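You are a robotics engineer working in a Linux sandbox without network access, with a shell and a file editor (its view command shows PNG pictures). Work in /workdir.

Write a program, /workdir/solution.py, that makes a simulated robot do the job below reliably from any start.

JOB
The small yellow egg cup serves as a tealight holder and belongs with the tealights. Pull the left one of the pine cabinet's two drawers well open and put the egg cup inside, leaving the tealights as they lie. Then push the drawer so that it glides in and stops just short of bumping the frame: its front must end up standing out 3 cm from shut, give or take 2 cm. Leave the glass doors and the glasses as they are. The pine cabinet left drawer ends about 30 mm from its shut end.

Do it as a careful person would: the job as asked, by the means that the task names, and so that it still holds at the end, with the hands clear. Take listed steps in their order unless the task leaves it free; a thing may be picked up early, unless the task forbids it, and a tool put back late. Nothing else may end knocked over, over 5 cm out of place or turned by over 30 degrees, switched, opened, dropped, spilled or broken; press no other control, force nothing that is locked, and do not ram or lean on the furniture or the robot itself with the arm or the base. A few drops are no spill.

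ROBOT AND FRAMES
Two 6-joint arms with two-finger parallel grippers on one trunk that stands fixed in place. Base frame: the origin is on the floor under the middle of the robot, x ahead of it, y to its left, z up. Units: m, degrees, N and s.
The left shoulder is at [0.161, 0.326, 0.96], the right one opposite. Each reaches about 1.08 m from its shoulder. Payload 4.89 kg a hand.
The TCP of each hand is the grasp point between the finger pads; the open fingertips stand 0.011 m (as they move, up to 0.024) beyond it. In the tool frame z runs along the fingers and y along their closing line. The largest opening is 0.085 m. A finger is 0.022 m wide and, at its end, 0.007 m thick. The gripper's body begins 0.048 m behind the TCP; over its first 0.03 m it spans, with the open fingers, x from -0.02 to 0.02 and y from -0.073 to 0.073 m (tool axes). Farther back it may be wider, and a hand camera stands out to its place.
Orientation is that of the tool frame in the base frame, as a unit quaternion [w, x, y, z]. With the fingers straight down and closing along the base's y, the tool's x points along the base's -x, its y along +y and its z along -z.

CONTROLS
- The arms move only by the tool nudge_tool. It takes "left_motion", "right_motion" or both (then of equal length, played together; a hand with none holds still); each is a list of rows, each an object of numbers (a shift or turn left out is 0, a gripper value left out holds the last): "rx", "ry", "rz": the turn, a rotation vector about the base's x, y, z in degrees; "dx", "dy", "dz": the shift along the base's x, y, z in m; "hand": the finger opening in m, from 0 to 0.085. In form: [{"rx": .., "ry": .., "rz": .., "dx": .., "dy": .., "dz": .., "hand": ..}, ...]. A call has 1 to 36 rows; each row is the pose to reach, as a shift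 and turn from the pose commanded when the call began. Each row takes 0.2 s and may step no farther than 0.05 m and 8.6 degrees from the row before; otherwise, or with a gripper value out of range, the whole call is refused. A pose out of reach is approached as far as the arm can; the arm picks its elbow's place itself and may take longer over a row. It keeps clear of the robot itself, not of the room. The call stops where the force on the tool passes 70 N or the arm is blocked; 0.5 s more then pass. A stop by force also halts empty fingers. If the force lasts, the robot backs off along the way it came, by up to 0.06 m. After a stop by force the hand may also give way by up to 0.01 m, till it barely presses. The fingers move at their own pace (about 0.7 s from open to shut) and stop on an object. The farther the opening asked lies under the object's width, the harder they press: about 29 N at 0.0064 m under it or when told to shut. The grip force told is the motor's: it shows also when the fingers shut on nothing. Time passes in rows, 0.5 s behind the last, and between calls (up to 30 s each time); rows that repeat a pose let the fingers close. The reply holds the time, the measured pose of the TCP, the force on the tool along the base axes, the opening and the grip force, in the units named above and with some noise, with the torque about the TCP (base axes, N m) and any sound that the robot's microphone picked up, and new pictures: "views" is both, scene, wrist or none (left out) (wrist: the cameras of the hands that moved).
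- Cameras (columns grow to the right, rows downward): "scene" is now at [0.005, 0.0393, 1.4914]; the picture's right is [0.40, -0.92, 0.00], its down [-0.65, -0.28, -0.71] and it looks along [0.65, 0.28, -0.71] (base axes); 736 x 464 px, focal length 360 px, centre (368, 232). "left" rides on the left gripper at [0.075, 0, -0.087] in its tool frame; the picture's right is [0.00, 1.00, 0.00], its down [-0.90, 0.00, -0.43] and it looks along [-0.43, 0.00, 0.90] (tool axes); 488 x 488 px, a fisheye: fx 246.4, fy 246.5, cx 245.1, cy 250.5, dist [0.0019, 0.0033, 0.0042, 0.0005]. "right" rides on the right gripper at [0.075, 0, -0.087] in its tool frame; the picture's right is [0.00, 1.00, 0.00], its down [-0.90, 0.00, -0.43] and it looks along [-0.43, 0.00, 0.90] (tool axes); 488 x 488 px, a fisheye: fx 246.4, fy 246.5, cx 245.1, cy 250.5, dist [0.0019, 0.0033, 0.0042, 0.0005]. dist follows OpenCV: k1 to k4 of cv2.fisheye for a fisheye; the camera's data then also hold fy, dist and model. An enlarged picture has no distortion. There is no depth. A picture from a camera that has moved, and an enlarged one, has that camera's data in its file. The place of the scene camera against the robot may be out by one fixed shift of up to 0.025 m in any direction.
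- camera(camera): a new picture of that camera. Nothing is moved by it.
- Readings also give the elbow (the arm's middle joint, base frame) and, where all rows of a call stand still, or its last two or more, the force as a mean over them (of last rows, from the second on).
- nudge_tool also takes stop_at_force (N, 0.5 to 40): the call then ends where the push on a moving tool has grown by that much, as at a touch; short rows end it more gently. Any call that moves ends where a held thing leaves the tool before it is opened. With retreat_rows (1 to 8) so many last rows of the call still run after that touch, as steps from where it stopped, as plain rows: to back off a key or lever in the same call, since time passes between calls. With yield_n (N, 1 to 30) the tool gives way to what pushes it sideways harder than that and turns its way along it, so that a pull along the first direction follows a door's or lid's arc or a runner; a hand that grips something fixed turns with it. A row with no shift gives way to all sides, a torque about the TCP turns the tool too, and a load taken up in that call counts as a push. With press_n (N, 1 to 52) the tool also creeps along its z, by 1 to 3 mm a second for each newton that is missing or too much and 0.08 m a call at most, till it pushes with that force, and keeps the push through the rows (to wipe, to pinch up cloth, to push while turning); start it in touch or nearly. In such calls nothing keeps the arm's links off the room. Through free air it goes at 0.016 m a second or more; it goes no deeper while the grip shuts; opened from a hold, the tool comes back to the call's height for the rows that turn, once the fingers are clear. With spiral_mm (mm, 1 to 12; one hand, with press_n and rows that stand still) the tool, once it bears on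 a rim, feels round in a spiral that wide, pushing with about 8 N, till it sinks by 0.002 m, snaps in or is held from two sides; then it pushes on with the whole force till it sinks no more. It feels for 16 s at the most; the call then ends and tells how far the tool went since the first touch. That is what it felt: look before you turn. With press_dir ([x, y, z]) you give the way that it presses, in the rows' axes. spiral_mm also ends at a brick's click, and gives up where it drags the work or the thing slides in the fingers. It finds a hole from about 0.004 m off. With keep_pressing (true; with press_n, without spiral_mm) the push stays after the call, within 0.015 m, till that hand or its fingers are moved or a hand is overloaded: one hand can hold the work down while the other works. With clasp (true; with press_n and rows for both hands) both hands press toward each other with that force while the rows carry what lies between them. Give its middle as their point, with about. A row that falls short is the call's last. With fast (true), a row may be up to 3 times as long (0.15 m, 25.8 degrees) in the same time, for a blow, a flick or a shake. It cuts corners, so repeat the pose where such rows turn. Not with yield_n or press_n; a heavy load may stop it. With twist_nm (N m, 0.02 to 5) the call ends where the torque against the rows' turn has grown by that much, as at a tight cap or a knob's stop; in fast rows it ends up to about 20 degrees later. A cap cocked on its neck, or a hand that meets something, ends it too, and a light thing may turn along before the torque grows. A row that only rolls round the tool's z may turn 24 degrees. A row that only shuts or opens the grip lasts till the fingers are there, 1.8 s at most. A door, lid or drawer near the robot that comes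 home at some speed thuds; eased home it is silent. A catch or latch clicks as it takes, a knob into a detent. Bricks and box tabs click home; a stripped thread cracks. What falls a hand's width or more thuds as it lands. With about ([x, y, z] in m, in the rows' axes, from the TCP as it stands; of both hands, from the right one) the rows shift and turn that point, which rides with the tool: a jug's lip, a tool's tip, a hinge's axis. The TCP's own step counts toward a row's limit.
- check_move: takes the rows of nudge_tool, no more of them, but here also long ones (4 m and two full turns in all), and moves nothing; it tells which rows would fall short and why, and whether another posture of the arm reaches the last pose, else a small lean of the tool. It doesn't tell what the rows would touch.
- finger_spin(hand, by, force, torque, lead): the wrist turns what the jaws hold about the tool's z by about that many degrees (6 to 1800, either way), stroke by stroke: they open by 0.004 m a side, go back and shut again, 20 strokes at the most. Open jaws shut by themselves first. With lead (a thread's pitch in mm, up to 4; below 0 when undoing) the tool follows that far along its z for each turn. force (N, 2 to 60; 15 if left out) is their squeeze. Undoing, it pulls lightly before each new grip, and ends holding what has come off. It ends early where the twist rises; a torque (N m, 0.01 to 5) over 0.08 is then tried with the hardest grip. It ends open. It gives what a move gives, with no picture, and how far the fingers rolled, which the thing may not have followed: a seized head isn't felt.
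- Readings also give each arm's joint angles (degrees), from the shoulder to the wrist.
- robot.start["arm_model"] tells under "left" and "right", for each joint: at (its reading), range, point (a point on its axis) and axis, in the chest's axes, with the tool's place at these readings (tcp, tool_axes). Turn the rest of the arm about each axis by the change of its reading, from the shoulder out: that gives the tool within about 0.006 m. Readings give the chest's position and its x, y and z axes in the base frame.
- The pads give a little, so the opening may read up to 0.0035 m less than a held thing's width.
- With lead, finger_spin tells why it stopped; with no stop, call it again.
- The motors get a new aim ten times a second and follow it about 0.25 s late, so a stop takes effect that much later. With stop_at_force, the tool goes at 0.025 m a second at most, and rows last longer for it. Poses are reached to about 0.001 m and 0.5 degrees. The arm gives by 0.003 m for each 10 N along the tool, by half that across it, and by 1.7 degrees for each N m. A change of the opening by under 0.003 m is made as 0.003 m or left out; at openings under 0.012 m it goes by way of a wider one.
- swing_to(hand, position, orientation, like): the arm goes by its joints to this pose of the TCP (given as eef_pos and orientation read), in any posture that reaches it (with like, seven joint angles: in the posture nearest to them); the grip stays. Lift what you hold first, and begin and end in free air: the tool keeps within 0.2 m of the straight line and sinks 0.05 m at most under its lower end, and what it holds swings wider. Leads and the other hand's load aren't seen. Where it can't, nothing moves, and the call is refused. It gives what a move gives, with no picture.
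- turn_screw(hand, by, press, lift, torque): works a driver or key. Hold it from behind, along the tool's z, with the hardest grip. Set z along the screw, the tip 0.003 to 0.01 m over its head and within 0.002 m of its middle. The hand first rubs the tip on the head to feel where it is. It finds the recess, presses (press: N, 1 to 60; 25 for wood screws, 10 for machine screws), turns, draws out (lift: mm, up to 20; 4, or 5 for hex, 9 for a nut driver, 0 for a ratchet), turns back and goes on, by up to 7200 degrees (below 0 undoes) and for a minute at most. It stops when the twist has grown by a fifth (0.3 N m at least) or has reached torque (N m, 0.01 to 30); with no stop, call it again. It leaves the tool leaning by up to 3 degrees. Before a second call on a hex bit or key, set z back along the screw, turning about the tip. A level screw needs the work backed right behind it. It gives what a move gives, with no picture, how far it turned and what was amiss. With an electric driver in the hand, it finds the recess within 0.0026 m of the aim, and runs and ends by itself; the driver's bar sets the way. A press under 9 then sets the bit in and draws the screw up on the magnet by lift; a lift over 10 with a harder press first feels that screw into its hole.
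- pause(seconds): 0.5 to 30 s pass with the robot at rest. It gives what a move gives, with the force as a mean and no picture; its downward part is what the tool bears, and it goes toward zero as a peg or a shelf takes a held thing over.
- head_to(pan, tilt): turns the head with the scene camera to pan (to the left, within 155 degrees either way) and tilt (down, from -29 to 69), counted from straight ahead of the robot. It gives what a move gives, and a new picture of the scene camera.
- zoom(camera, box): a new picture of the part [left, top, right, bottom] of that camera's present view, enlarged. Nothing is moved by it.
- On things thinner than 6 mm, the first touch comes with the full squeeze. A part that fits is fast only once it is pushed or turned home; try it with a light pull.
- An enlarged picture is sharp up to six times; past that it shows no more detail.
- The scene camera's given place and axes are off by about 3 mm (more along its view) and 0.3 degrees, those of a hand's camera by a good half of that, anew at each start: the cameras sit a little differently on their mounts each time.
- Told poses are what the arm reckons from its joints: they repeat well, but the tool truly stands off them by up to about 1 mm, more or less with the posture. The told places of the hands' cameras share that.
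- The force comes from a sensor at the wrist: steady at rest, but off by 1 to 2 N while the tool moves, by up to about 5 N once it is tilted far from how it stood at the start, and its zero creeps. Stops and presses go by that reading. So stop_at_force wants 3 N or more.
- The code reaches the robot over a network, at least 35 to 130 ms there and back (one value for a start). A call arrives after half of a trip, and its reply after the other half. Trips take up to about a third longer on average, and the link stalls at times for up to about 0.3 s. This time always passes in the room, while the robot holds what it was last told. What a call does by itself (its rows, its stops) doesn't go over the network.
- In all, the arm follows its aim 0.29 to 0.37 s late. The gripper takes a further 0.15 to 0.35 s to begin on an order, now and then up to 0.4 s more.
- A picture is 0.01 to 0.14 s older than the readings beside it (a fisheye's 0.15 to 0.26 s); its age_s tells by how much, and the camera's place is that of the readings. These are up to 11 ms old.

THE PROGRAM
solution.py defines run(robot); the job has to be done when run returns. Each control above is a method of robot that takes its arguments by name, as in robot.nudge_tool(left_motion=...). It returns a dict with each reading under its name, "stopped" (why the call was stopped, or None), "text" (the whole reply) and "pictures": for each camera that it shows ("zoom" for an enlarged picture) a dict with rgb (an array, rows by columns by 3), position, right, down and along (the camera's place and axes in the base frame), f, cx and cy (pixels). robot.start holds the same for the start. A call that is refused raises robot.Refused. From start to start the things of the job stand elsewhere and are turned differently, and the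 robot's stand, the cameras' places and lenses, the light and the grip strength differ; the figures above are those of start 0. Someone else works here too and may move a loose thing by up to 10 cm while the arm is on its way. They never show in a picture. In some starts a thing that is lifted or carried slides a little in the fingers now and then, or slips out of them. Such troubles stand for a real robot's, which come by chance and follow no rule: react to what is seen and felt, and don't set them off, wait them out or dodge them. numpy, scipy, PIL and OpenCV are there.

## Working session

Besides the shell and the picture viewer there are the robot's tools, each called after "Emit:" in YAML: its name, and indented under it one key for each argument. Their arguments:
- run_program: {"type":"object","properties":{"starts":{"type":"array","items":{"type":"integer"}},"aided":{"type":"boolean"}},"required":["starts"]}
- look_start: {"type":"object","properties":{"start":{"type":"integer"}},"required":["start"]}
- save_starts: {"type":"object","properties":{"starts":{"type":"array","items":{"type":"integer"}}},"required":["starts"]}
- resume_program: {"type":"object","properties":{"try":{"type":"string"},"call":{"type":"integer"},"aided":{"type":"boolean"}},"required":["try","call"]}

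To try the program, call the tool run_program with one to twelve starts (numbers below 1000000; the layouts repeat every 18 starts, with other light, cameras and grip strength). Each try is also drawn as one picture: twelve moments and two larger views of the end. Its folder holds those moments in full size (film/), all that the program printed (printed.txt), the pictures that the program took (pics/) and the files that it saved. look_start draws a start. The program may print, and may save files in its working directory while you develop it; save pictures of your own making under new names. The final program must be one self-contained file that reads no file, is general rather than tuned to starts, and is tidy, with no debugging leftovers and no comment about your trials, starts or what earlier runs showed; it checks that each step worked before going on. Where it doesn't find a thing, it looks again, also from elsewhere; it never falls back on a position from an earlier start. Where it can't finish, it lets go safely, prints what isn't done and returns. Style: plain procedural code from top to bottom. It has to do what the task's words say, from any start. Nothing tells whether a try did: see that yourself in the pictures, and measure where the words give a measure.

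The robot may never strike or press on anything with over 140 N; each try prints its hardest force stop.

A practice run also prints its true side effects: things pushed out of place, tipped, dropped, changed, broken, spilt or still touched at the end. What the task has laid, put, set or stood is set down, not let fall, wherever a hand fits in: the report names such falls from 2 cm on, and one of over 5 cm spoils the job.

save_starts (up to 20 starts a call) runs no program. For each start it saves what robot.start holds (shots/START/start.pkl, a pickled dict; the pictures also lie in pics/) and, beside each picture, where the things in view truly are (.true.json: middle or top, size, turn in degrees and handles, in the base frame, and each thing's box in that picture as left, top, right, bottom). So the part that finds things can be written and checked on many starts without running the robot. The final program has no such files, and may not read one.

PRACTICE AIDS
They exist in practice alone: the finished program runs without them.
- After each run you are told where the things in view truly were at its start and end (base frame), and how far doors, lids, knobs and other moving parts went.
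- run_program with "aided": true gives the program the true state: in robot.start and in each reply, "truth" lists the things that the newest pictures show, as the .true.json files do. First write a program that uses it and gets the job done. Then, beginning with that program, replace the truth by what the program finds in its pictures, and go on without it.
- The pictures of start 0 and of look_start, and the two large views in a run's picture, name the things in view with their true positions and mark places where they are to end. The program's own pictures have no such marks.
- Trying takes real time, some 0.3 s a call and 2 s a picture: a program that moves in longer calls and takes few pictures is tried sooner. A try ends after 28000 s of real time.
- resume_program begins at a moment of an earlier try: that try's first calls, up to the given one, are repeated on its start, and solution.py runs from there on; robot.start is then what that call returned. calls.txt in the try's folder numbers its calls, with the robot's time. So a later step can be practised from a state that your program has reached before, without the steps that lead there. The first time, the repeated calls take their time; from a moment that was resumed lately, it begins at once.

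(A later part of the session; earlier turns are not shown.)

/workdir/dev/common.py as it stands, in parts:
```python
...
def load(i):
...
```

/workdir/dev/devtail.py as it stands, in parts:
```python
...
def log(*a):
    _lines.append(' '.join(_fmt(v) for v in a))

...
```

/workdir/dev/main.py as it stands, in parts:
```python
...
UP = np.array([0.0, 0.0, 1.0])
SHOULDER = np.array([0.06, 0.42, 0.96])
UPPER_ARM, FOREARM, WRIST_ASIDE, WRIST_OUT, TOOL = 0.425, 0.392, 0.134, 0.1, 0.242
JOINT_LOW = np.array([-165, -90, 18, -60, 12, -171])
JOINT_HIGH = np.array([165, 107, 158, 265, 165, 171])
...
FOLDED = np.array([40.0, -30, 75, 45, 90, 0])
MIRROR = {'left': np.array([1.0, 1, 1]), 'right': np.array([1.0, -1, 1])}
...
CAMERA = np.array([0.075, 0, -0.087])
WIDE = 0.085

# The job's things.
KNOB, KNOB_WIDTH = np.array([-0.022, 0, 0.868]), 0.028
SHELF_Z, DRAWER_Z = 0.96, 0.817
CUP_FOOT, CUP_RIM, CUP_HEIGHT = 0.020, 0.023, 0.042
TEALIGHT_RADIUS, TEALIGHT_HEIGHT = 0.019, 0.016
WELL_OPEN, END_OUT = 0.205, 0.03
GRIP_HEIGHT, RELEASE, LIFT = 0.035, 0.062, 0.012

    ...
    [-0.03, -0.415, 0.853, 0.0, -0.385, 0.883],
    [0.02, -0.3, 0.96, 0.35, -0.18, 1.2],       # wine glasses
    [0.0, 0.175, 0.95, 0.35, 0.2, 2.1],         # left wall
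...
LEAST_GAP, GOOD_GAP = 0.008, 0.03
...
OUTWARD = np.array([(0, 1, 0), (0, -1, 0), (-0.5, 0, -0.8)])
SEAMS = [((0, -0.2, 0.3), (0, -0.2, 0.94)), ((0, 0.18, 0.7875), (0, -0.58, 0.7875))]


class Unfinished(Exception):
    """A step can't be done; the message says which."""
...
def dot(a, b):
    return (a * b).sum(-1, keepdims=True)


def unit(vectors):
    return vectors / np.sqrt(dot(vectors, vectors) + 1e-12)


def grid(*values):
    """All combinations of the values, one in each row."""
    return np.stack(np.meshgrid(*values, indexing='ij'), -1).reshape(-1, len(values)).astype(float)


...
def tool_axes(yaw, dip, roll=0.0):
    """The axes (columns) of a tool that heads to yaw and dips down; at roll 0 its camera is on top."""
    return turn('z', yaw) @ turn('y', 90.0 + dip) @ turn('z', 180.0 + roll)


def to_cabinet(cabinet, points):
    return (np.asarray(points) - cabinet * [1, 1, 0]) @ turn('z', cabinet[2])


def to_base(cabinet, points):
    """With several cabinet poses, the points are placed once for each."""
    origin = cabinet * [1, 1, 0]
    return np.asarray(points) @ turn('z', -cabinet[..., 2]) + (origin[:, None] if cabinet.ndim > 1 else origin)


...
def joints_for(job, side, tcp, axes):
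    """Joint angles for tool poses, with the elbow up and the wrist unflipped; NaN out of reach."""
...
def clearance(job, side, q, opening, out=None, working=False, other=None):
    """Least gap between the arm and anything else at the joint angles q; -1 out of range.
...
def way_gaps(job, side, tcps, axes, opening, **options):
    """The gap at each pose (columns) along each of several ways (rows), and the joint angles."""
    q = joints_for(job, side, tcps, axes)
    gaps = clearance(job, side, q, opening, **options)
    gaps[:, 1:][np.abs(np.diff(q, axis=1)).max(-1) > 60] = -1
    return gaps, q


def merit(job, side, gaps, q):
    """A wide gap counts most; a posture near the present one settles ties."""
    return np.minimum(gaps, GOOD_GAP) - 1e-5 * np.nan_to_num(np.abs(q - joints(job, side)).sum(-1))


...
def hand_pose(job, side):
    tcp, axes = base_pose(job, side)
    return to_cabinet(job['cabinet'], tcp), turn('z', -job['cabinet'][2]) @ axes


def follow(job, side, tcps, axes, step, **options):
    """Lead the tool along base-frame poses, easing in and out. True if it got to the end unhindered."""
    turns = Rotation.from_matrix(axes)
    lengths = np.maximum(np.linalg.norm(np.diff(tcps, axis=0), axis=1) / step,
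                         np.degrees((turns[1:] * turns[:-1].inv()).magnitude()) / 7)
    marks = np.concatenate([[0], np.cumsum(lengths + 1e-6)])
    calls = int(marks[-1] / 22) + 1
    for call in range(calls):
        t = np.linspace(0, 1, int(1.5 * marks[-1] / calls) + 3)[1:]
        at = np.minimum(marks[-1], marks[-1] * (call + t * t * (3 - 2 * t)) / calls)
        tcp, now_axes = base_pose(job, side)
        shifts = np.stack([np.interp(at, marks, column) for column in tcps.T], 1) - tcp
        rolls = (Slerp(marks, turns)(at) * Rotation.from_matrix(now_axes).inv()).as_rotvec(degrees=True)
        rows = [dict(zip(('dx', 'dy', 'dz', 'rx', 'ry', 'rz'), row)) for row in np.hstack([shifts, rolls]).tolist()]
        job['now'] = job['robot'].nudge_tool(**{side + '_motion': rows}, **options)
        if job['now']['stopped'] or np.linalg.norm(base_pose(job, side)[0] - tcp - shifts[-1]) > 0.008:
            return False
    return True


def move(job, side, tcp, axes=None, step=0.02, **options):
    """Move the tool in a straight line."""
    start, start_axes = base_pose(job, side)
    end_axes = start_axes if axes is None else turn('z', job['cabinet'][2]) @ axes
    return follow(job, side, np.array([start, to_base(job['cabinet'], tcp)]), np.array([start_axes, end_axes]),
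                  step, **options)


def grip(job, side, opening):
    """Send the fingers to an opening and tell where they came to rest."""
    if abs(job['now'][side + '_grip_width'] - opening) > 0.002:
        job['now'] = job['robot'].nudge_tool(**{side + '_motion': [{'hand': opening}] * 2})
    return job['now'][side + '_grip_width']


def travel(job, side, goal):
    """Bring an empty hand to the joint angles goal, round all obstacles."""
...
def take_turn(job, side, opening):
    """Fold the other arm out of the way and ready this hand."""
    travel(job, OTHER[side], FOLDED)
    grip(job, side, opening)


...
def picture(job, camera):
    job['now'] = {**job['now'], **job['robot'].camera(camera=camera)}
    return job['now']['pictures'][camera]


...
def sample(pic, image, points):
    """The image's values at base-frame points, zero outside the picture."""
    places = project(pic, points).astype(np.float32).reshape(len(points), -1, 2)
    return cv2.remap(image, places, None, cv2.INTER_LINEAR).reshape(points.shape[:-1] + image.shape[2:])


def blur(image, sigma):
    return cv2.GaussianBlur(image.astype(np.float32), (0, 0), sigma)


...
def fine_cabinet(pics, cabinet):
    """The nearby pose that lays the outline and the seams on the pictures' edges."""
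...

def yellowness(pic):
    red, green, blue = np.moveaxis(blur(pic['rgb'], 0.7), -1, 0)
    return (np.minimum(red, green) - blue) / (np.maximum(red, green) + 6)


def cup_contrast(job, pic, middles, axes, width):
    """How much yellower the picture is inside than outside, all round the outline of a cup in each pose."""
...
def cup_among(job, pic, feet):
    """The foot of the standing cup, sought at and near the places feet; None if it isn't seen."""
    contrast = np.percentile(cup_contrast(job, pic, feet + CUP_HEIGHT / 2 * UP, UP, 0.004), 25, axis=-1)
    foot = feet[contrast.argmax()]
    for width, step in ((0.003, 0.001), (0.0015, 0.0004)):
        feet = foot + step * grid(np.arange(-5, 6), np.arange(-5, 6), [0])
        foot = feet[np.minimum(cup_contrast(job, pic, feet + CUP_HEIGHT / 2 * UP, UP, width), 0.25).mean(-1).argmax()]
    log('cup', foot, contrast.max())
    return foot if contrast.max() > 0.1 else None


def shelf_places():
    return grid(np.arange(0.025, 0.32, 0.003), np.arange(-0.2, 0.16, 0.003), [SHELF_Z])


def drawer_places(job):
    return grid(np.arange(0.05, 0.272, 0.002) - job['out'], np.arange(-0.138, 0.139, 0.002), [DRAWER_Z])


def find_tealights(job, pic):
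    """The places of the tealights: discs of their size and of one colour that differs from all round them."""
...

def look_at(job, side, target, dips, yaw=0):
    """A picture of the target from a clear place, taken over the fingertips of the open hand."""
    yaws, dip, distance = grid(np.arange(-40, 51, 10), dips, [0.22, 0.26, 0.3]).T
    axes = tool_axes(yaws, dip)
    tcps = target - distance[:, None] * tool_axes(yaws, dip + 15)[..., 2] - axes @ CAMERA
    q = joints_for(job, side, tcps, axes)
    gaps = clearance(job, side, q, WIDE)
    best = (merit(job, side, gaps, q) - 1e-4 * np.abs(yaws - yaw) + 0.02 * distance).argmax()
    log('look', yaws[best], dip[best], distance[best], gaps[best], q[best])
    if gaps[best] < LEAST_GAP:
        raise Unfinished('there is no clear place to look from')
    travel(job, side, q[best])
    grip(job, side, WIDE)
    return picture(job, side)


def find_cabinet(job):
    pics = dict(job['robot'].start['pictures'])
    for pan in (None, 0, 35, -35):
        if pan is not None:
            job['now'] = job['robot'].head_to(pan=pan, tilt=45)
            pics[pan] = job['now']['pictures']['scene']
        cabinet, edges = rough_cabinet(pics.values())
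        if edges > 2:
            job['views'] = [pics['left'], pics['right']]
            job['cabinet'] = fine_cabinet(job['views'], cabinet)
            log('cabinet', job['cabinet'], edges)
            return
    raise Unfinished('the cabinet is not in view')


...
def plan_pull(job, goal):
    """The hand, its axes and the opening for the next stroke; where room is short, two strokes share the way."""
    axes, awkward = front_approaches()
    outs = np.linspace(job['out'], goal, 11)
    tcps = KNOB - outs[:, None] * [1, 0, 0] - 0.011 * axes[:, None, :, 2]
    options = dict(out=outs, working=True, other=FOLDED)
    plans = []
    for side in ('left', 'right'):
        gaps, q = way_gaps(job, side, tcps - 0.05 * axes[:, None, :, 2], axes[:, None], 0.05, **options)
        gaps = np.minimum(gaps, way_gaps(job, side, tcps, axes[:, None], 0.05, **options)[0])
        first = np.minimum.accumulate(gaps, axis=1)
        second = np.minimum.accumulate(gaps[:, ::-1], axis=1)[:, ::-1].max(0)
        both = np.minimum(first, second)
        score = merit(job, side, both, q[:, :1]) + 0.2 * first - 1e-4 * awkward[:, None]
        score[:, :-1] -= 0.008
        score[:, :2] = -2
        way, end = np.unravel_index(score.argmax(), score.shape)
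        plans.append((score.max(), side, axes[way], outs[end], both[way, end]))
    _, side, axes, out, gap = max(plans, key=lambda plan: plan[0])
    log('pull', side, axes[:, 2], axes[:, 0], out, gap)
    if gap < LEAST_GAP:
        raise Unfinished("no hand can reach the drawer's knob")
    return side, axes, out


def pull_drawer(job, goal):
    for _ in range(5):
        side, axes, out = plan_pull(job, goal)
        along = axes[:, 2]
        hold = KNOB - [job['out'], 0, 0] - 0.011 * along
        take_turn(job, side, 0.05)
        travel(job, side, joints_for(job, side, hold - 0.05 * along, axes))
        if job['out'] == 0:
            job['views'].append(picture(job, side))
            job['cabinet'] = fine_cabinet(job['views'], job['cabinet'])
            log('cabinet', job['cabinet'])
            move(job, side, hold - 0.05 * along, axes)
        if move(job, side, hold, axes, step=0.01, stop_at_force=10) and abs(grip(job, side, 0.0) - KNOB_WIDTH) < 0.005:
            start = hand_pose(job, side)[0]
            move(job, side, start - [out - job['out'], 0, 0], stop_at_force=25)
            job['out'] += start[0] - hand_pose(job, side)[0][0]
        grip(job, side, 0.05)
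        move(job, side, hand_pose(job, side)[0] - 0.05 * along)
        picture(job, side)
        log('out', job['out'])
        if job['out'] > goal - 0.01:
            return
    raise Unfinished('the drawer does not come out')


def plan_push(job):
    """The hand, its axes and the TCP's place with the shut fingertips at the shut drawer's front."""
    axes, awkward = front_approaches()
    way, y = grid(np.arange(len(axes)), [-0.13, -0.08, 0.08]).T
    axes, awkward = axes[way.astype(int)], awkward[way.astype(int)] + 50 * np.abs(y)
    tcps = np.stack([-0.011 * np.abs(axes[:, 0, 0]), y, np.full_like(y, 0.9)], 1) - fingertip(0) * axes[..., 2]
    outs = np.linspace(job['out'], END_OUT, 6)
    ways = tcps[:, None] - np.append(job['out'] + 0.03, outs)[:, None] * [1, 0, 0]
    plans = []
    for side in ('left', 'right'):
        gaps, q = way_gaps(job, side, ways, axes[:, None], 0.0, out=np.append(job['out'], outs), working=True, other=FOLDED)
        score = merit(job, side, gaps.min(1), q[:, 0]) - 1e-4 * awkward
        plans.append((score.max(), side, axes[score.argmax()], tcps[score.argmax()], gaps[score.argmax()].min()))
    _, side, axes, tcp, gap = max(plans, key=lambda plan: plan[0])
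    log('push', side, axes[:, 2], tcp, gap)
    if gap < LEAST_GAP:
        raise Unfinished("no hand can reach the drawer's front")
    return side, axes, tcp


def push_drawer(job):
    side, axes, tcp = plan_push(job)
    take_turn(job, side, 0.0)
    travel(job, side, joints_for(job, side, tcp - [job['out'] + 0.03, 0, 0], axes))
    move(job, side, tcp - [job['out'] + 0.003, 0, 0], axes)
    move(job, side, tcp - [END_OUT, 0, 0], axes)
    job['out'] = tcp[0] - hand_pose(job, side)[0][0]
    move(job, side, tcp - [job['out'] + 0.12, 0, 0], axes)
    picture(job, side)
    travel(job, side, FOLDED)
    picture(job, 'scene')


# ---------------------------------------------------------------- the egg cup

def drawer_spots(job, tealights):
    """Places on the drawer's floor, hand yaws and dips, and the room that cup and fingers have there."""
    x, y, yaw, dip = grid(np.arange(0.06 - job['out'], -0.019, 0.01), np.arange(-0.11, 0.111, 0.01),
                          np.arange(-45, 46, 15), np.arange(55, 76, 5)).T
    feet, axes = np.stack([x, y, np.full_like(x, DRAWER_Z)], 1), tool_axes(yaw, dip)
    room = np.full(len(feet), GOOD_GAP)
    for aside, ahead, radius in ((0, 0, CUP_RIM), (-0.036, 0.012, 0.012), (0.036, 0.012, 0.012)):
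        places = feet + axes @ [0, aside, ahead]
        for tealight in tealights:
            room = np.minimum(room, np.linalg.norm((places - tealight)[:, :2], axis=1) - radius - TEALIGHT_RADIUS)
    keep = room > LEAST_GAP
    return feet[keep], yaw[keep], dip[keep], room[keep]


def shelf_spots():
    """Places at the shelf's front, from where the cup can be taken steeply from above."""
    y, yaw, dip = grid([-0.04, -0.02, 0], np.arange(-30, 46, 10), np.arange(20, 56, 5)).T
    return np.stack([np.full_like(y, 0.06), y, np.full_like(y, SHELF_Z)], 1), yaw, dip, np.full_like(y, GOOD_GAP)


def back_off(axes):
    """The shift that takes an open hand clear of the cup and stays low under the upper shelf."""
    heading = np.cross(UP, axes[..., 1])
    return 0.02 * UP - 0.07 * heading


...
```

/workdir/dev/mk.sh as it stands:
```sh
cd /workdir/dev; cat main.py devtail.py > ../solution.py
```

```bash
cd /workdir; python3 - <<'E'
s=open('dev/main.py').read()
def rep(a,b,cnt=1):
    global s
    assert s.count(a)>=1,a
    s=s.replace(a,b)
def between(a,b,new):
    global s
    i=s.index(a); j=s.index(b,i) if b else len(s)
    s=s[:i]+new+s[j:]
rep("JOINT_LOW = np.array([-165, -90, 18, -60, 12, -171])","JOINT_LOW = np.array([-165, -90, 10, -60, 12, -171])")
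rep("WIDE = 0.085\n","WIDE, CUP_OPENING, KNOB_OPENING = 0.085, 0.066, 0.05\n")
rep("GRIP_HEIGHT, RELEASE, LIFT = 0.035, 0.062, 0.012","GRIP_HEIGHT, LIFT = 0.03, 0.012")
rep("[0.02, -0.3, 0.96, 0.35, -0.18, 1.2],       # wine","[0.02, -0.3, 0.96, 0.35, -0.187, 1.2],      # wine")
rep('''SEAMS = [((0, -0.2, 0.3), (0, -0.2, 0.94)), ((0, 0.18, 0.7875), (0, -0.58, 0.7875))]
''','''SEAMS = [((0, -0.2, 0.3), (0, -0.2, 0.94)), ((0, 0.18, 0.7875), (0, -0.58, 0.7875))]
FRONT_EDGES = np.array([((0, y, 0.787), (0, y, 0.948)) for y in (-0.199, 0.199)]
                       + [((x, -0.199, z), (x, 0.199, z)) for x, z in ((0, 0.787), (0, 0.948), (0.018, 0.948))])
''')
rep('''        job['now'] = job['robot'].nudge_tool(**{side + '_motion': rows}, **options)
''','''        try:
            job['now'] = job['robot'].nudge_tool(**{side + '_motion': rows}, **options)
        except job['robot'].Refused:
            return False
''')
rep('''    job['now'] = {**job['now'], **job['robot'].camera(camera=camera)}
    return job['now']['pictures'][camera]
''','''    return job['robot'].camera(camera=camera)['pictures'][camera]
''')
rep("np.minimum(cup_contrast(job, pic, feet + CUP_HEIGHT / 2 * UP, UP, width), 0.25)","np.clip(cup_contrast(job, pic, feet + CUP_HEIGHT / 2 * UP, UP, width), 0, 0.2)")
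rep("contrast.max() > 0.1 else","contrast.max() > 0.08 else")
rep('''def yellowness(pic):''','''def measure_drawer(job, pic):
    """See how far the drawer's front stands out, and go by that where it differs from what the hand felt."""
    outs = np.arange(0, 0.216, 0.001)
    light = np.log(blur(pic['rgb'], 0.7) + 10)
    score = -4 * np.minimum(np.abs(outs - job['out']), 0.04)
    for a, b in FRONT_EDGES:
        points = np.linspace(a, b, 64) - outs[:, None, None] * [1, 0, 0]
        view = points - to_cabinet(job['cabinet'], pic['position'])
        across = 0.01 * np.sqrt(dot(view, view)) * unit(np.cross(view, b - a))
        one, two = (sample(pic, light, to_base(job['cabinet'], points + s * across)) for s in (-1, 1))
        score += np.minimum(np.linalg.norm((one - two).reshape(-1, 8, 8, 3).mean(2), axis=-1), 0.25).mean(1)
    log('out', job['out'], 'seen', outs[score.argmax()], score.max())
    if abs(outs[score.argmax()] - job['out']) > 0.012:
        job['out'] = outs[score.argmax()]


def yellowness(pic):''')
between('def look_at(','def find_cabinet(','''def look_at(job, side, target, dips, yaw=0):
    """A picture of the target from a clear place, taken over the fingertips."""
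    yaws, dip, distance = grid(np.arange(-40, 51, 10), dips, [0.22, 0.26, 0.3]).T
    axes = tool_axes(yaws, dip)
    tcps = target - distance[:, None] * tool_axes(yaws, dip + 15)[..., 2] - axes @ CAMERA
    q = joints_for(job, side, tcps, axes)
    gaps = clearance(job, side, q, CUP_OPENING)
    best = (merit(job, side, gaps, q) - 2e-4 * np.abs(yaws - yaw) + 0.02 * distance).argmax()
    log('look', yaws[best], dip[best], distance[best], gaps[best], q[best])
    if gaps[best] < LEAST_GAP:
        raise Unfinished('there is no clear place to look from')
    travel(job, side, q[best])
    return picture(job, side)


''')
rep("axes[:, None], 0.05, **options","axes[:, None], KNOB_OPENING, **options")
rep("+ 0.2 * first - 1e-4 * awkward[:, None]","+ 0.2 * first + 0.03 * outs - 1e-4 * awkward[:, None]")
between('def pull_drawer(','def plan_push(','''def pull_drawer(job, goal=WELL_OPEN):
    for _ in range(8):
        side, axes, out = plan_pull(job, goal)
        back = -0.05 * axes[:, 2]
        hold = KNOB - [job['out'], 0, 0] - 0.011 * axes[:, 2]
        take_turn(job, side, KNOB_OPENING)
        travel(job, side, joints_for(job, side, hold + back, axes))
        if job['out'] == 0:
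            job['views'].append(picture(job, side))
            job['cabinet'] = fine_cabinet(job['views'], job['cabinet'])
            log('cabinet', job['cabinet'])
            move(job, side, hold + back, axes)
        if move(job, side, hold, axes, step=0.01, stop_at_force=10) and abs(grip(job, side, 0.0) - KNOB_WIDTH) < 0.005:
            start = hand_pose(job, side)[0]
            move(job, side, start - [out - job['out'], 0, 0], stop_at_force=25)
            job['out'] += start[0] - hand_pose(job, side)[0][0]
        grip(job, side, KNOB_OPENING)
        move(job, side, hand_pose(job, side)[0] + back)
        measure_drawer(job, picture(job, side))
        if job['out'] > goal - 0.01:
            return
    raise Unfinished('the drawer does not come out')


''')
between('def push_drawer(',None,'''def push_drawer(job):
    """Glide the drawer in with the fingertips, slowing to rest at its mark, and check where it stands."""
    for _ in range(3):
        side, axes, tcp = plan_push(job)
        take_turn(job, side, 0.0)
        travel(job, side, joints_for(job, side, tcp - [job['out'] + 0.03, 0, 0], axes))
        if move(job, side, tcp - [job['out'] + 0.003, 0, 0], axes):
            move(job, side, tcp - [END_OUT, 0, 0], axes)
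        reached = tcp[0] - hand_pose(job, side)[0][0]
        job['out'] = min(job['out'], reached)
        move(job, side, tcp - [max(reached + 0.03, 0.15), 0, 0], axes)
        measure_drawer(job, picture(job, side))
        if job['out'] < END_OUT - 0.012:
            pull_drawer(job, END_OUT)
        if job['out'] < END_OUT + 0.012:
            return
    raise Unfinished(f"the drawer stays {job['out']:.3f} m out")


# ---------------------------------------------------------------- the egg cup

def hold_place(foot, axes):
    """Where the TCP is when the fingertips hold a cup that stands at foot."""
    return foot + GRIP_HEIGHT * UP - 0.01 * axes[..., 2]


def back_off(axes):
    """The shift that takes an open hand clear of the cup and stays low under the upper shelf."""
    return 0.015 * UP - 0.06 * unit(axes[..., 2] * [1, 1, 0])


def drawer_spots(job, tealights):
    """Places on the drawer's floor, the hand's angles (yaw, dip, roll) and the room that cup and fingers have."""
    spots = grid(np.arange(0.06 - job['out'], -0.019, 0.01), np.arange(-0.11, 0.111, 0.01), [DRAWER_Z],
                 np.arange(-45, 46, 15), np.arange(55, 76, 5), [0])
    feet, angles = spots[:, :3], spots[:, 3:]
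    axes = tool_axes(*angles.T)
    room = np.full(len(feet), GOOD_GAP)
    for aside, radius in ((0, CUP_RIM), (-0.037, 0.014), (0.037, 0.014)):
        places = feet + aside * axes[..., 1]
        for tealight in tealights:
            room = np.minimum(room, np.linalg.norm(places - tealight, axis=1) - radius - TEALIGHT_RADIUS)
    keep = room > LEAST_GAP
    return feet[keep], angles[keep], room[keep]


def shelf_spots():
    """The same for places at the shelf's front, from where the cup can be taken steeply from above."""
    spots = grid([0.07], [-0.04, -0.02, 0], [SHELF_Z], np.arange(-30, 46, 10), np.arange(20, 56, 5), [-8, 0, 8])
    return spots[:, :3], spots[:, 3:], np.full(len(spots), GOOD_GAP)


def plan_carry(job, side, cup, spots):
    """The best way to take the cup and set it on one of the spots without tilting it."""
    feet, end_angles, room = spots
    tilts = np.unique(end_angles[:, 1:], axis=0)
    angles = np.array([(yaw, *tilt) for tilt in tilts for yaw in np.arange(-50, 61, 5)])
    axes, end_axes = tool_axes(*angles.T), tool_axes(*end_angles.T)
    holds, ends = hold_place(cup, axes), hold_place(feet, end_axes)
    options = dict(opening=CUP_OPENING, working=True)
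    gaps, q = way_gaps(job, side, np.linspace(holds + back_off(axes), holds, 3, axis=1), axes[:, None], **options)
    gaps = gaps.min(1)
    taking = merit(job, side, gaps, q[:, 0]) - 5e-4 * np.abs(angles[:, 2])
    setting = np.minimum(room, clearance(job, side, joints_for(job, side, ends, end_axes), **options))
    a, b = np.concatenate([grid(np.argsort(9 * (angles[:, 1:] != tilt).any(1) - taking)[:6],
                                np.argsort(9 * (end_angles[:, 1:] != tilt).any(1) - setting)[:20])
                           for tilt in tilts]).astype(int).T
    lifted = holds[a] + LIFT * UP
    above = ends[b] * [1, 1, 0] + lifted * UP
    ways = np.concatenate([np.linspace(lifted, above, 5, axis=1), np.linspace(above, ends[b], 3, axis=1)], 1)
    way_angles = np.concatenate([np.linspace(angles[a], end_angles[b], 5), [end_angles[b]] * 3])
    carrying = way_gaps(job, side, ways, tool_axes(*way_angles.T), **options)[0].min(1)
    gap = np.min([gaps[a], setting[b], carrying], 0)
    best = (gap + taking[a] + 0.2 * setting[b] - 2e-5 * np.abs(angles[a] - end_angles[b]).sum(1)).argmax()
    a, b = a[best], b[best]
    log('carry', angles[a], feet[b], end_angles[b], 'gaps', gaps[a], setting[b], room[b], carrying[best])
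    return dict(axes=axes[a], foot=feet[b], end_axes=end_axes[b], gap=gap[best])


def find_cup(job, side, places, views):
    """The cup's foot, sought first from where the hand is and then from each of the views."""
    for view in [None, *views]:
        cup = cup_among(job, look_at(job, side, *view) if view else picture(job, side), places)
        if cup is not None:
            return cup
    raise Unfinished('the egg cup is not to be seen')


def holds_cup(job, side):
    return 1.7 * CUP_FOOT < job['now'][side + '_grip_width'] < 2.3 * CUP_RIM


def take_cup(job, side, cup, axes):
    """Close on the cup, looking twice on the way whether it still stands there."""
    travel(job, side, joints_for(job, side, hold_place(cup, axes) + back_off(axes), axes))
    for share, tolerance in ((0.6, 0.012), (0.0, 0.006)):
        seen = cup_among(job, picture(job, side), shelf_places())
        if seen is None or np.linalg.norm(seen - cup) > tolerance:
            return False
        cup = seen
        if not move(job, side, hold_place(cup, axes) + share * back_off(axes), axes, step=0.01):
            return False
    grip(job, side, 0.03)
    return holds_cup(job, side)


def carry_cup(job, side, height, end, axes):
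    """Bring the cup across at a height and lower it till it is felt to stand. False if hindered or lost."""
    legs = [(hand_pose(job, side)[0] * [1, 1, 0] + height * UP, None), (end * [1, 1, 0] + height * UP, axes)]
    if height > end[2] + 0.04:
        legs.append((end + 0.03 * UP, axes))
    if not all(move(job, side, *leg) and holds_cup(job, side) for leg in legs):
        return False
    move(job, side, end - 0.004 * UP, axes, step=0.003, stop_at_force=4)
    return True


def shift_cup(job, side, cup, plan):
    """Take the cup to its planned spot, or back again if the way is barred, then let go and draw away."""
    start = hold_place(cup, plan['axes'])
    height = start[2] + LIFT
    if take_cup(job, side, cup, plan['axes']):
        end = hold_place(plan['foot'], plan['end_axes'])
        if not carry_cup(job, side, height, end, plan['end_axes']) and holds_cup(job, side):
            carry_cup(job, side, height, start, plan['axes'])
    grip(job, side, CUP_OPENING)
    tcp, axes = hand_pose(job, side)
    if tcp[2] < SHELF_Z:
        move(job, side, [tcp[0], tcp[1], height])
    elif tcp[0] > cup[0] - 0.03 or tcp[0] < 0.1:
        move(job, side, tcp + back_off(axes))


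def stow_cup(job):
    side = min(MIRROR, key=lambda s: abs(to_cabinet(job['cabinet'], SHOULDER * MIRROR[s])[1]))
    take_turn(job, side, CUP_OPENING)
    drawer_view = ([0.11 - job['out'], -0.01, DRAWER_Z], [55, 60, 65])
    shelf_views = [([0.14, y, SHELF_Z], [25, 35, 45], yaw) for y, yaw in ((0, 0), (0.08, 30), (-0.08, -30))]
    tealights = find_tealights(job, look_at(job, side, *drawer_view))
    spots = drawer_spots(job, tealights)
    if len(spots[0]) == 0:
        raise Unfinished('there is no room in the drawer')
    places = drawer_places(job)
    for tealight in tealights:
        places = places[np.linalg.norm(places - tealight, axis=1) > TEALIGHT_RADIUS]
    places = np.concatenate([places, shelf_places()])
    for _ in range(10):
        cup = find_cup(job, side, places, [shelf_views[0], drawer_view, *shelf_views[1:]])
        if cup[2] < SHELF_Z:
            return
        plan = plan_carry(job, side, cup, spots)
        if plan['gap'] < 0.012:
            plan = plan_carry(job, side, cup, shelf_spots())
        if plan['gap'] < 0.005:
            raise Unfinished('the egg cup is out of reach')
        shift_cup(job, side, cup, plan)
    raise Unfinished('the egg cup keeps getting away')


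def run(robot):
    job = {'robot': robot, 'now': robot.start, 'out': 0.0}
    steps = [('finding the cabinet', find_cabinet), ('pulling the drawer open', pull_drawer),
             ('putting the egg cup in', stow_cup), ('pushing the drawer in', push_drawer)]
    for done, (_, step) in enumerate(steps):
        try:
            step(job)
        except Unfinished as trouble:
            print(f'Stopped: {trouble}. Not done:', ', '.join(name for name, _ in steps[done:]))
            return
''')
open('dev/main.py','w').write(s)
E
cat > dev/reach.py <<'E'
import sys,time; sys.path.insert(0,'dev')
import common as C, numpy as np
import main as M
from main import *
from multiprocessing import Pool
last=[]
M.log=lambda *a:last.append(a)
tl=np.array([[.067,y,.817] for y in (.128,.066,.006,-.056,-.118)]+[[.13,y,.817] for y in (.125,.061,-.003)])-[.204,0,0]
def one(a):
    i,x,y=a; side='left'
    s,th,pose=C.load(i); s=dict(s)
    job={'now':s,'cabinet':np.array([pose[0],pose[1],np.degrees(pose[2])]),'out':0.204}
    s['right_joint angles']=np.insert(FOLDED,2,0); s['left_joint angles']=np.insert([18,27,93,172,68,164],2,0)
    cup=np.array([x,y,SHELF_Z]); p=plan_carry(job,side,cup,drawer_spots(job,tl)); k='D'
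    if p['gap']<0.012: p=plan_carry(job,side,cup,shelf_spots()); k='S'
    l=last[-1]
    return f" |{k}{max(p['gap'],-.099)*1000:3.0f} {l[1][0]:3.0f}/{l[1][1]:2.0f}/{l[1][2]:2.0f}" if p['gap']>-0.5 else ' |   -          '
if __name__=='__main__':
  ys=[0.14,0.1,0.05,0.01,-0.05,-0.1,-0.13]
  with Pool() as P:
   for i in map(int,sys.argv[1:]):
    print('start',i); t=time.time()
    for x in [0.27,0.24,0.215,0.18,0.12,0.07]:
        print(f'{x:5}'+''.join(P.map(one,[(i,x,y) for y in ys])))
    print(time.time()-t)
E
nproc; OMP_NUM_THREADS=1 python3 dev/reach.py 1 4 16 0
```

```text
2
start 1
 0.27 |   -           |   -           |   -           |   -           |S -1  -5/25/ 0 |S 19  -5/30/ 0 |S -3 -10/30/ 0
 0.24 |S-66  15/20/ 8 |S  3  25/25/-8 |S 19  20/30/-8 |S 22  10/30/ 8 |S 23  -5/30/ 0 |S 21 -15/30/ 0 |S 11 -25/30/ 0
0.215 |S  1  40/25/ 0 |S 19  35/30/ 0 |S 19  35/30/ 0 |S 24  10/30/ 8 |S 24  -5/30/ 0 |S 24 -15/30/ 0 |S 11 -25/30/ 0
 0.18 |S 17  55/30/ 0 |S 26  40/30/ 0 |S 30  35/30/ 0 |S 28  10/35/ 8 |S 30   0/35/ 0 |S 29 -15/35/ 0 |S 15 -30/35/ 0
 0.12 |S 25  60/30/-8 |S 30  40/35/ 0 |S 30  40/35/ 0 |S 30  30/35/ 0 |S 30  -5/35/ 0 |S 30 -15/35/ 0 |S 16 -30/30/ 0
 0.07 |S 25  60/30/-8 |S 30  40/40/ 0 |S 30  40/40/ 0 |D 28   5/55/ 0 |D 30 -10/55/ 0 |D 30 -20/55/ 0 |D 18 -40/55/ 0
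73.44700384140015
start 4
 0.27 |   -           |   -           |   -           |   -           |   -           |   -           |   -          
 0.24 |   -           |   -           |   -           |   -           |   -           |   -           |   -          
0.215 |   -           |   -           |   -           |   -           |S  3   5/25/ 8 |S 22  -5/30/ 0 |S  2 -15/25/ 0
 0.18 |   -           |S -7  20/30/ 8 |S 25  30/30/-8 |S 28  10/35/ 8 |S 30   0/35/ 0 |S 29 -15/35/ 0 |S 16 -30/30/ 0
 0.12 |S 20  55/30/-8 |S 30  40/30/ 0 |S 30  40/30/ 0 |S 30   5/45/ 0 |S 30   0/35/ 0 |S 30 -15/35/ 0 |S 18 -35/40/ 0
 0.07 |S 25  60/30/-8 |S 30  40/35/ 0 |S 30  40/35/ 0 |D 30   5/55/ 0 |D 30 -15/55/ 0 |D 30 -20/55/ 0 |D 18 -40/55/ 0
60.91337442398071
start 16
 0.27 |   -           |   -           |   -           |S -3   5/25/ 8 |S 19  -5/30/ 0 |S 18 -10/30/ 0 |S -3 -10/30/ 0
 0.24 |S-20  30/20/-8 |S 12  30/30/-8 |S 19  20/30/-8 |S 22  10/30/ 8 |S 23  -5/30/ 0 |S 21 -15/30/ 0 |S 11 -25/30/ 0
0.215 |S  3  40/30/ 0 |S 19  35/30/ 0 |S 21  30/30/ 0 |S 21  30/30/ 0 |S 24  -5/30/ 0 |S 24 -15/30/ 0 |S 11 -25/30/ 0
 0.18 |S 17  55/30/ 0 |S 28  35/30/ 0 |S 30  35/30/ 0 |S 30  30/30/ 0 |S 30  -5/35/ 0 |S 29 -15/35/ 0 |S 11 -25/30/ 0
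 0.12 |S 25  60/30/-8 |S 30  40/35/ 0 |S 30  30/35/ 0 |S 30  30/35/ 0 |S 30  -5/35/ 0 |S 30 -15/35/ 0 |S 16 -30/40/ 8
 0.07 |S 25  60/30/-8 |S 30  40/40/ 0 |S 30  30/40/ 0 |D 20   5/55/ 0 |D 28 -10/55/ 0 |D 28 -25/55/ 0 |D 18 -40/55/ 0
70.94811582565308
start 0
 0.27 |S 16  60/30/ 0 |S 15  45/30/ 0 |S 14  35/30/ 0 |S 16  10/30/ 8 |S 18  -5/30/ 0 |S 19 -15/30/ 0 |S 11 -25/30/ 0
 0.24 |S 16  60/30/ 0 |S 16  35/30/ 0 |S 19  20/30/-8 |S 22  10/30/ 8 |S 23  -5/30/ 0 |S 21 -15/30/ 0 |S 11 -25/30/ 0
0.215 |S 16  60/30/ 0 |S 19  35/30/ 0 |S 21  30/30/ 0 |S 21  30/30/ 0 |S 30  -5/30/ 0 |S 30 -15/30/ 0 |S 13 -30/30/ 0
 0.18 |S 17  55/30/ 0 |S 30  35/30/ 0 |S 30  35/30/ 0 |S 30  30/30/ 0 |S 30  -5/35/ 0 |S 30 -15/30/ 0 |S 16 -30/30/ 0
 0.12 |S 25  60/30/-8 |S 30  40/35/ 0 |S 30  45/35/ 0 |S 29   5/40/ 0 |S 30   0/45/ 0 |S 30 -15/40/ 0 |S 22 -35/35/ 8
 0.07 |S 25  60/30/-8 |S 30  45/45/ 0 |D 15  10/55/ 0 |D 30   5/55/ 0 |D 30 -10/55/ 0 |D 30 -20/55/ 0 |D 18 -40/55/ 0
83.37997341156006
```

```bash
cd /workdir; cat > dev/ed.py <<'E'
class Ed:
    def __init__(self,p='/workdir/dev/main.py'): self.p=p; self.s=open(p).read()
    def rep(self,a,b):
        assert self.s.count(a)>=1,a
        self.s=self.s.replace(a,b)
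    def between(self,a,b,new):
        i=self.s.index(a); j=self.s.index(b,i) if b else len(self.s)
        self.s=self.s[:i]+new+self.s[j:]
    def save(self): open(self.p,'w').write(self.s)
E
cat > /tmp/e.py <<'E'
import sys; sys.path.insert(0,'/workdir/dev')
from ed import Ed
e=Ed()
e.rep('''    A working hand is meant to have its fingertips at a surface or at the knob.''','''    A working hand is meant to have its fingertips at a surface, the knob or the cup.''')
e.rep('''        gaps[rows] = np.min([''','''        if job['cup'] is not None and not working:
            room = np.minimum(room, np.linalg.norm(c - job['cup'] - CUP_HEIGHT / 2 * UP, axis=-1) - 0.03 - r)
        gaps[rows] = np.min([''')
e.between('def cup_among(','def shelf_places','''def see_cup(job, pic, feet):
    """Seek the standing cup at and near the places feet and note where its foot is. False if it isn't seen."""
    contrast = np.percentile(cup_contrast(job, pic, feet + CUP_HEIGHT / 2 * UP, UP, 0.004), 25, axis=-1)
    foot = feet[contrast.argmax()]
    for width, step in ((0.003, 0.001), (0.0015, 0.0004)):
        feet = foot + step * grid(np.arange(-5, 6), np.arange(-5, 6), [0])
        foot = feet[np.clip(cup_contrast(job, pic, feet + CUP_HEIGHT / 2 * UP, UP, width), 0, 0.2).mean(-1).argmax()]
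    log('cup', foot, float(contrast.max()))
    if contrast.max() > 0.08:
        job['cup'] = foot
    return contrast.max() > 0.08


''')
e.rep("spots = grid([0.07], [-0.04, -0.02, 0], [SHELF_Z],","spots = grid([SHELF_FRONT[0]], SHELF_FRONT[1] + np.array([-0.02, 0, 0.02]), [SHELF_Z],\n                ")
e.rep("SHELF_Z, DRAWER_Z = 0.96, 0.817\n","SHELF_Z, DRAWER_Z = 0.96, 0.817\nSHELF_FRONT = np.array([0.07, -0.02, SHELF_Z])\n")
e.rep("def plan_carry(job, side, cup, spots):","def plan_carry(job, side, spots):")
e.rep("holds, ends = hold_place(cup, axes)","holds, ends = hold_place(job['cup'], axes)")
e.between('def find_cup(','def holds_cup','''def find_cup(job, side, places, views):
    """Look for the cup from where the hand is, then from each of the views."""
    for view in [None, *views]:
        if see_cup(job, look_at(job, side, *view) if view else picture(job, side), places):
            return
    raise Unfinished('the egg cup is not to be seen')


''')
e.between('def take_cup(','def carry_cup','''def approach_cup(job, side, axes):
    """Bring the open fingers round the cup, looking twice on the way whether it still stands there."""
    travel(job, side, joints_for(job, side, hold_place(job['cup'], axes) + back_off(axes), axes))
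    for share, tolerance in ((0.6, 0.012), (0.0, 0.006)):
        before = job['cup']
        if not see_cup(job, picture(job, side), shelf_places()) or np.linalg.norm(job['cup'] - before) > tolerance:
            return False
        if not move(job, side, hold_place(job['cup'], axes) + share * back_off(axes), axes, step=0.006, stop_at_force=10):
            return False
    return True


''')
e.between('def shift_cup(','def stow_cup','''def shift_cup(job, side, plan):
    """Take the cup to its planned spot, or back again if the way is barred, then let go and draw away."""
    start, end = hold_place(job['cup'], plan['axes']), hold_place(plan['foot'], plan['end_axes'])
    height = start[2] + LIFT
    grip(job, side, 0.03)
    for tcp, axes in ((end, plan['end_axes']), (start, plan['axes'])):
        if not holds_cup(job, side) or carry_cup(job, side, height, tcp, axes):
            break
    job['cup'] = None
    grip(job, side, CUP_OPENING)
    tcp, axes = hand_pose(job, side)
    move(job, side, tcp + back_off(axes) if tcp[0] > 0 else [tcp[0], tcp[1], height])


''')
e.between("        cup = find_cup(job, side, places","    raise Unfinished('the egg cup keeps","""        find_cup(job, side, places, [shelf_views[0], drawer_view, *shelf_views[1:]])
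        if job['cup'][2] < SHELF_Z:
            return
        plan = plan_carry(job, side, spots)
        if plan['gap'] < 0.015 and np.linalg.norm(job['cup'] - SHELF_FRONT) > 0.028:
            plan = plan_carry(job, side, shelf_spots())
        if plan['gap'] < 0.005:
            raise Unfinished('the egg cup is out of reach')
        if approach_cup(job, side, plan['axes']):
            shift_cup(job, side, plan)
""")
e.rep("'out': 0.0}","'out': 0.0, 'cup': None}")
e.save()
E
python3 /tmp/e.py; sh dev/mk.sh; python3 -c "import solution"
```

```text
(no output)
```

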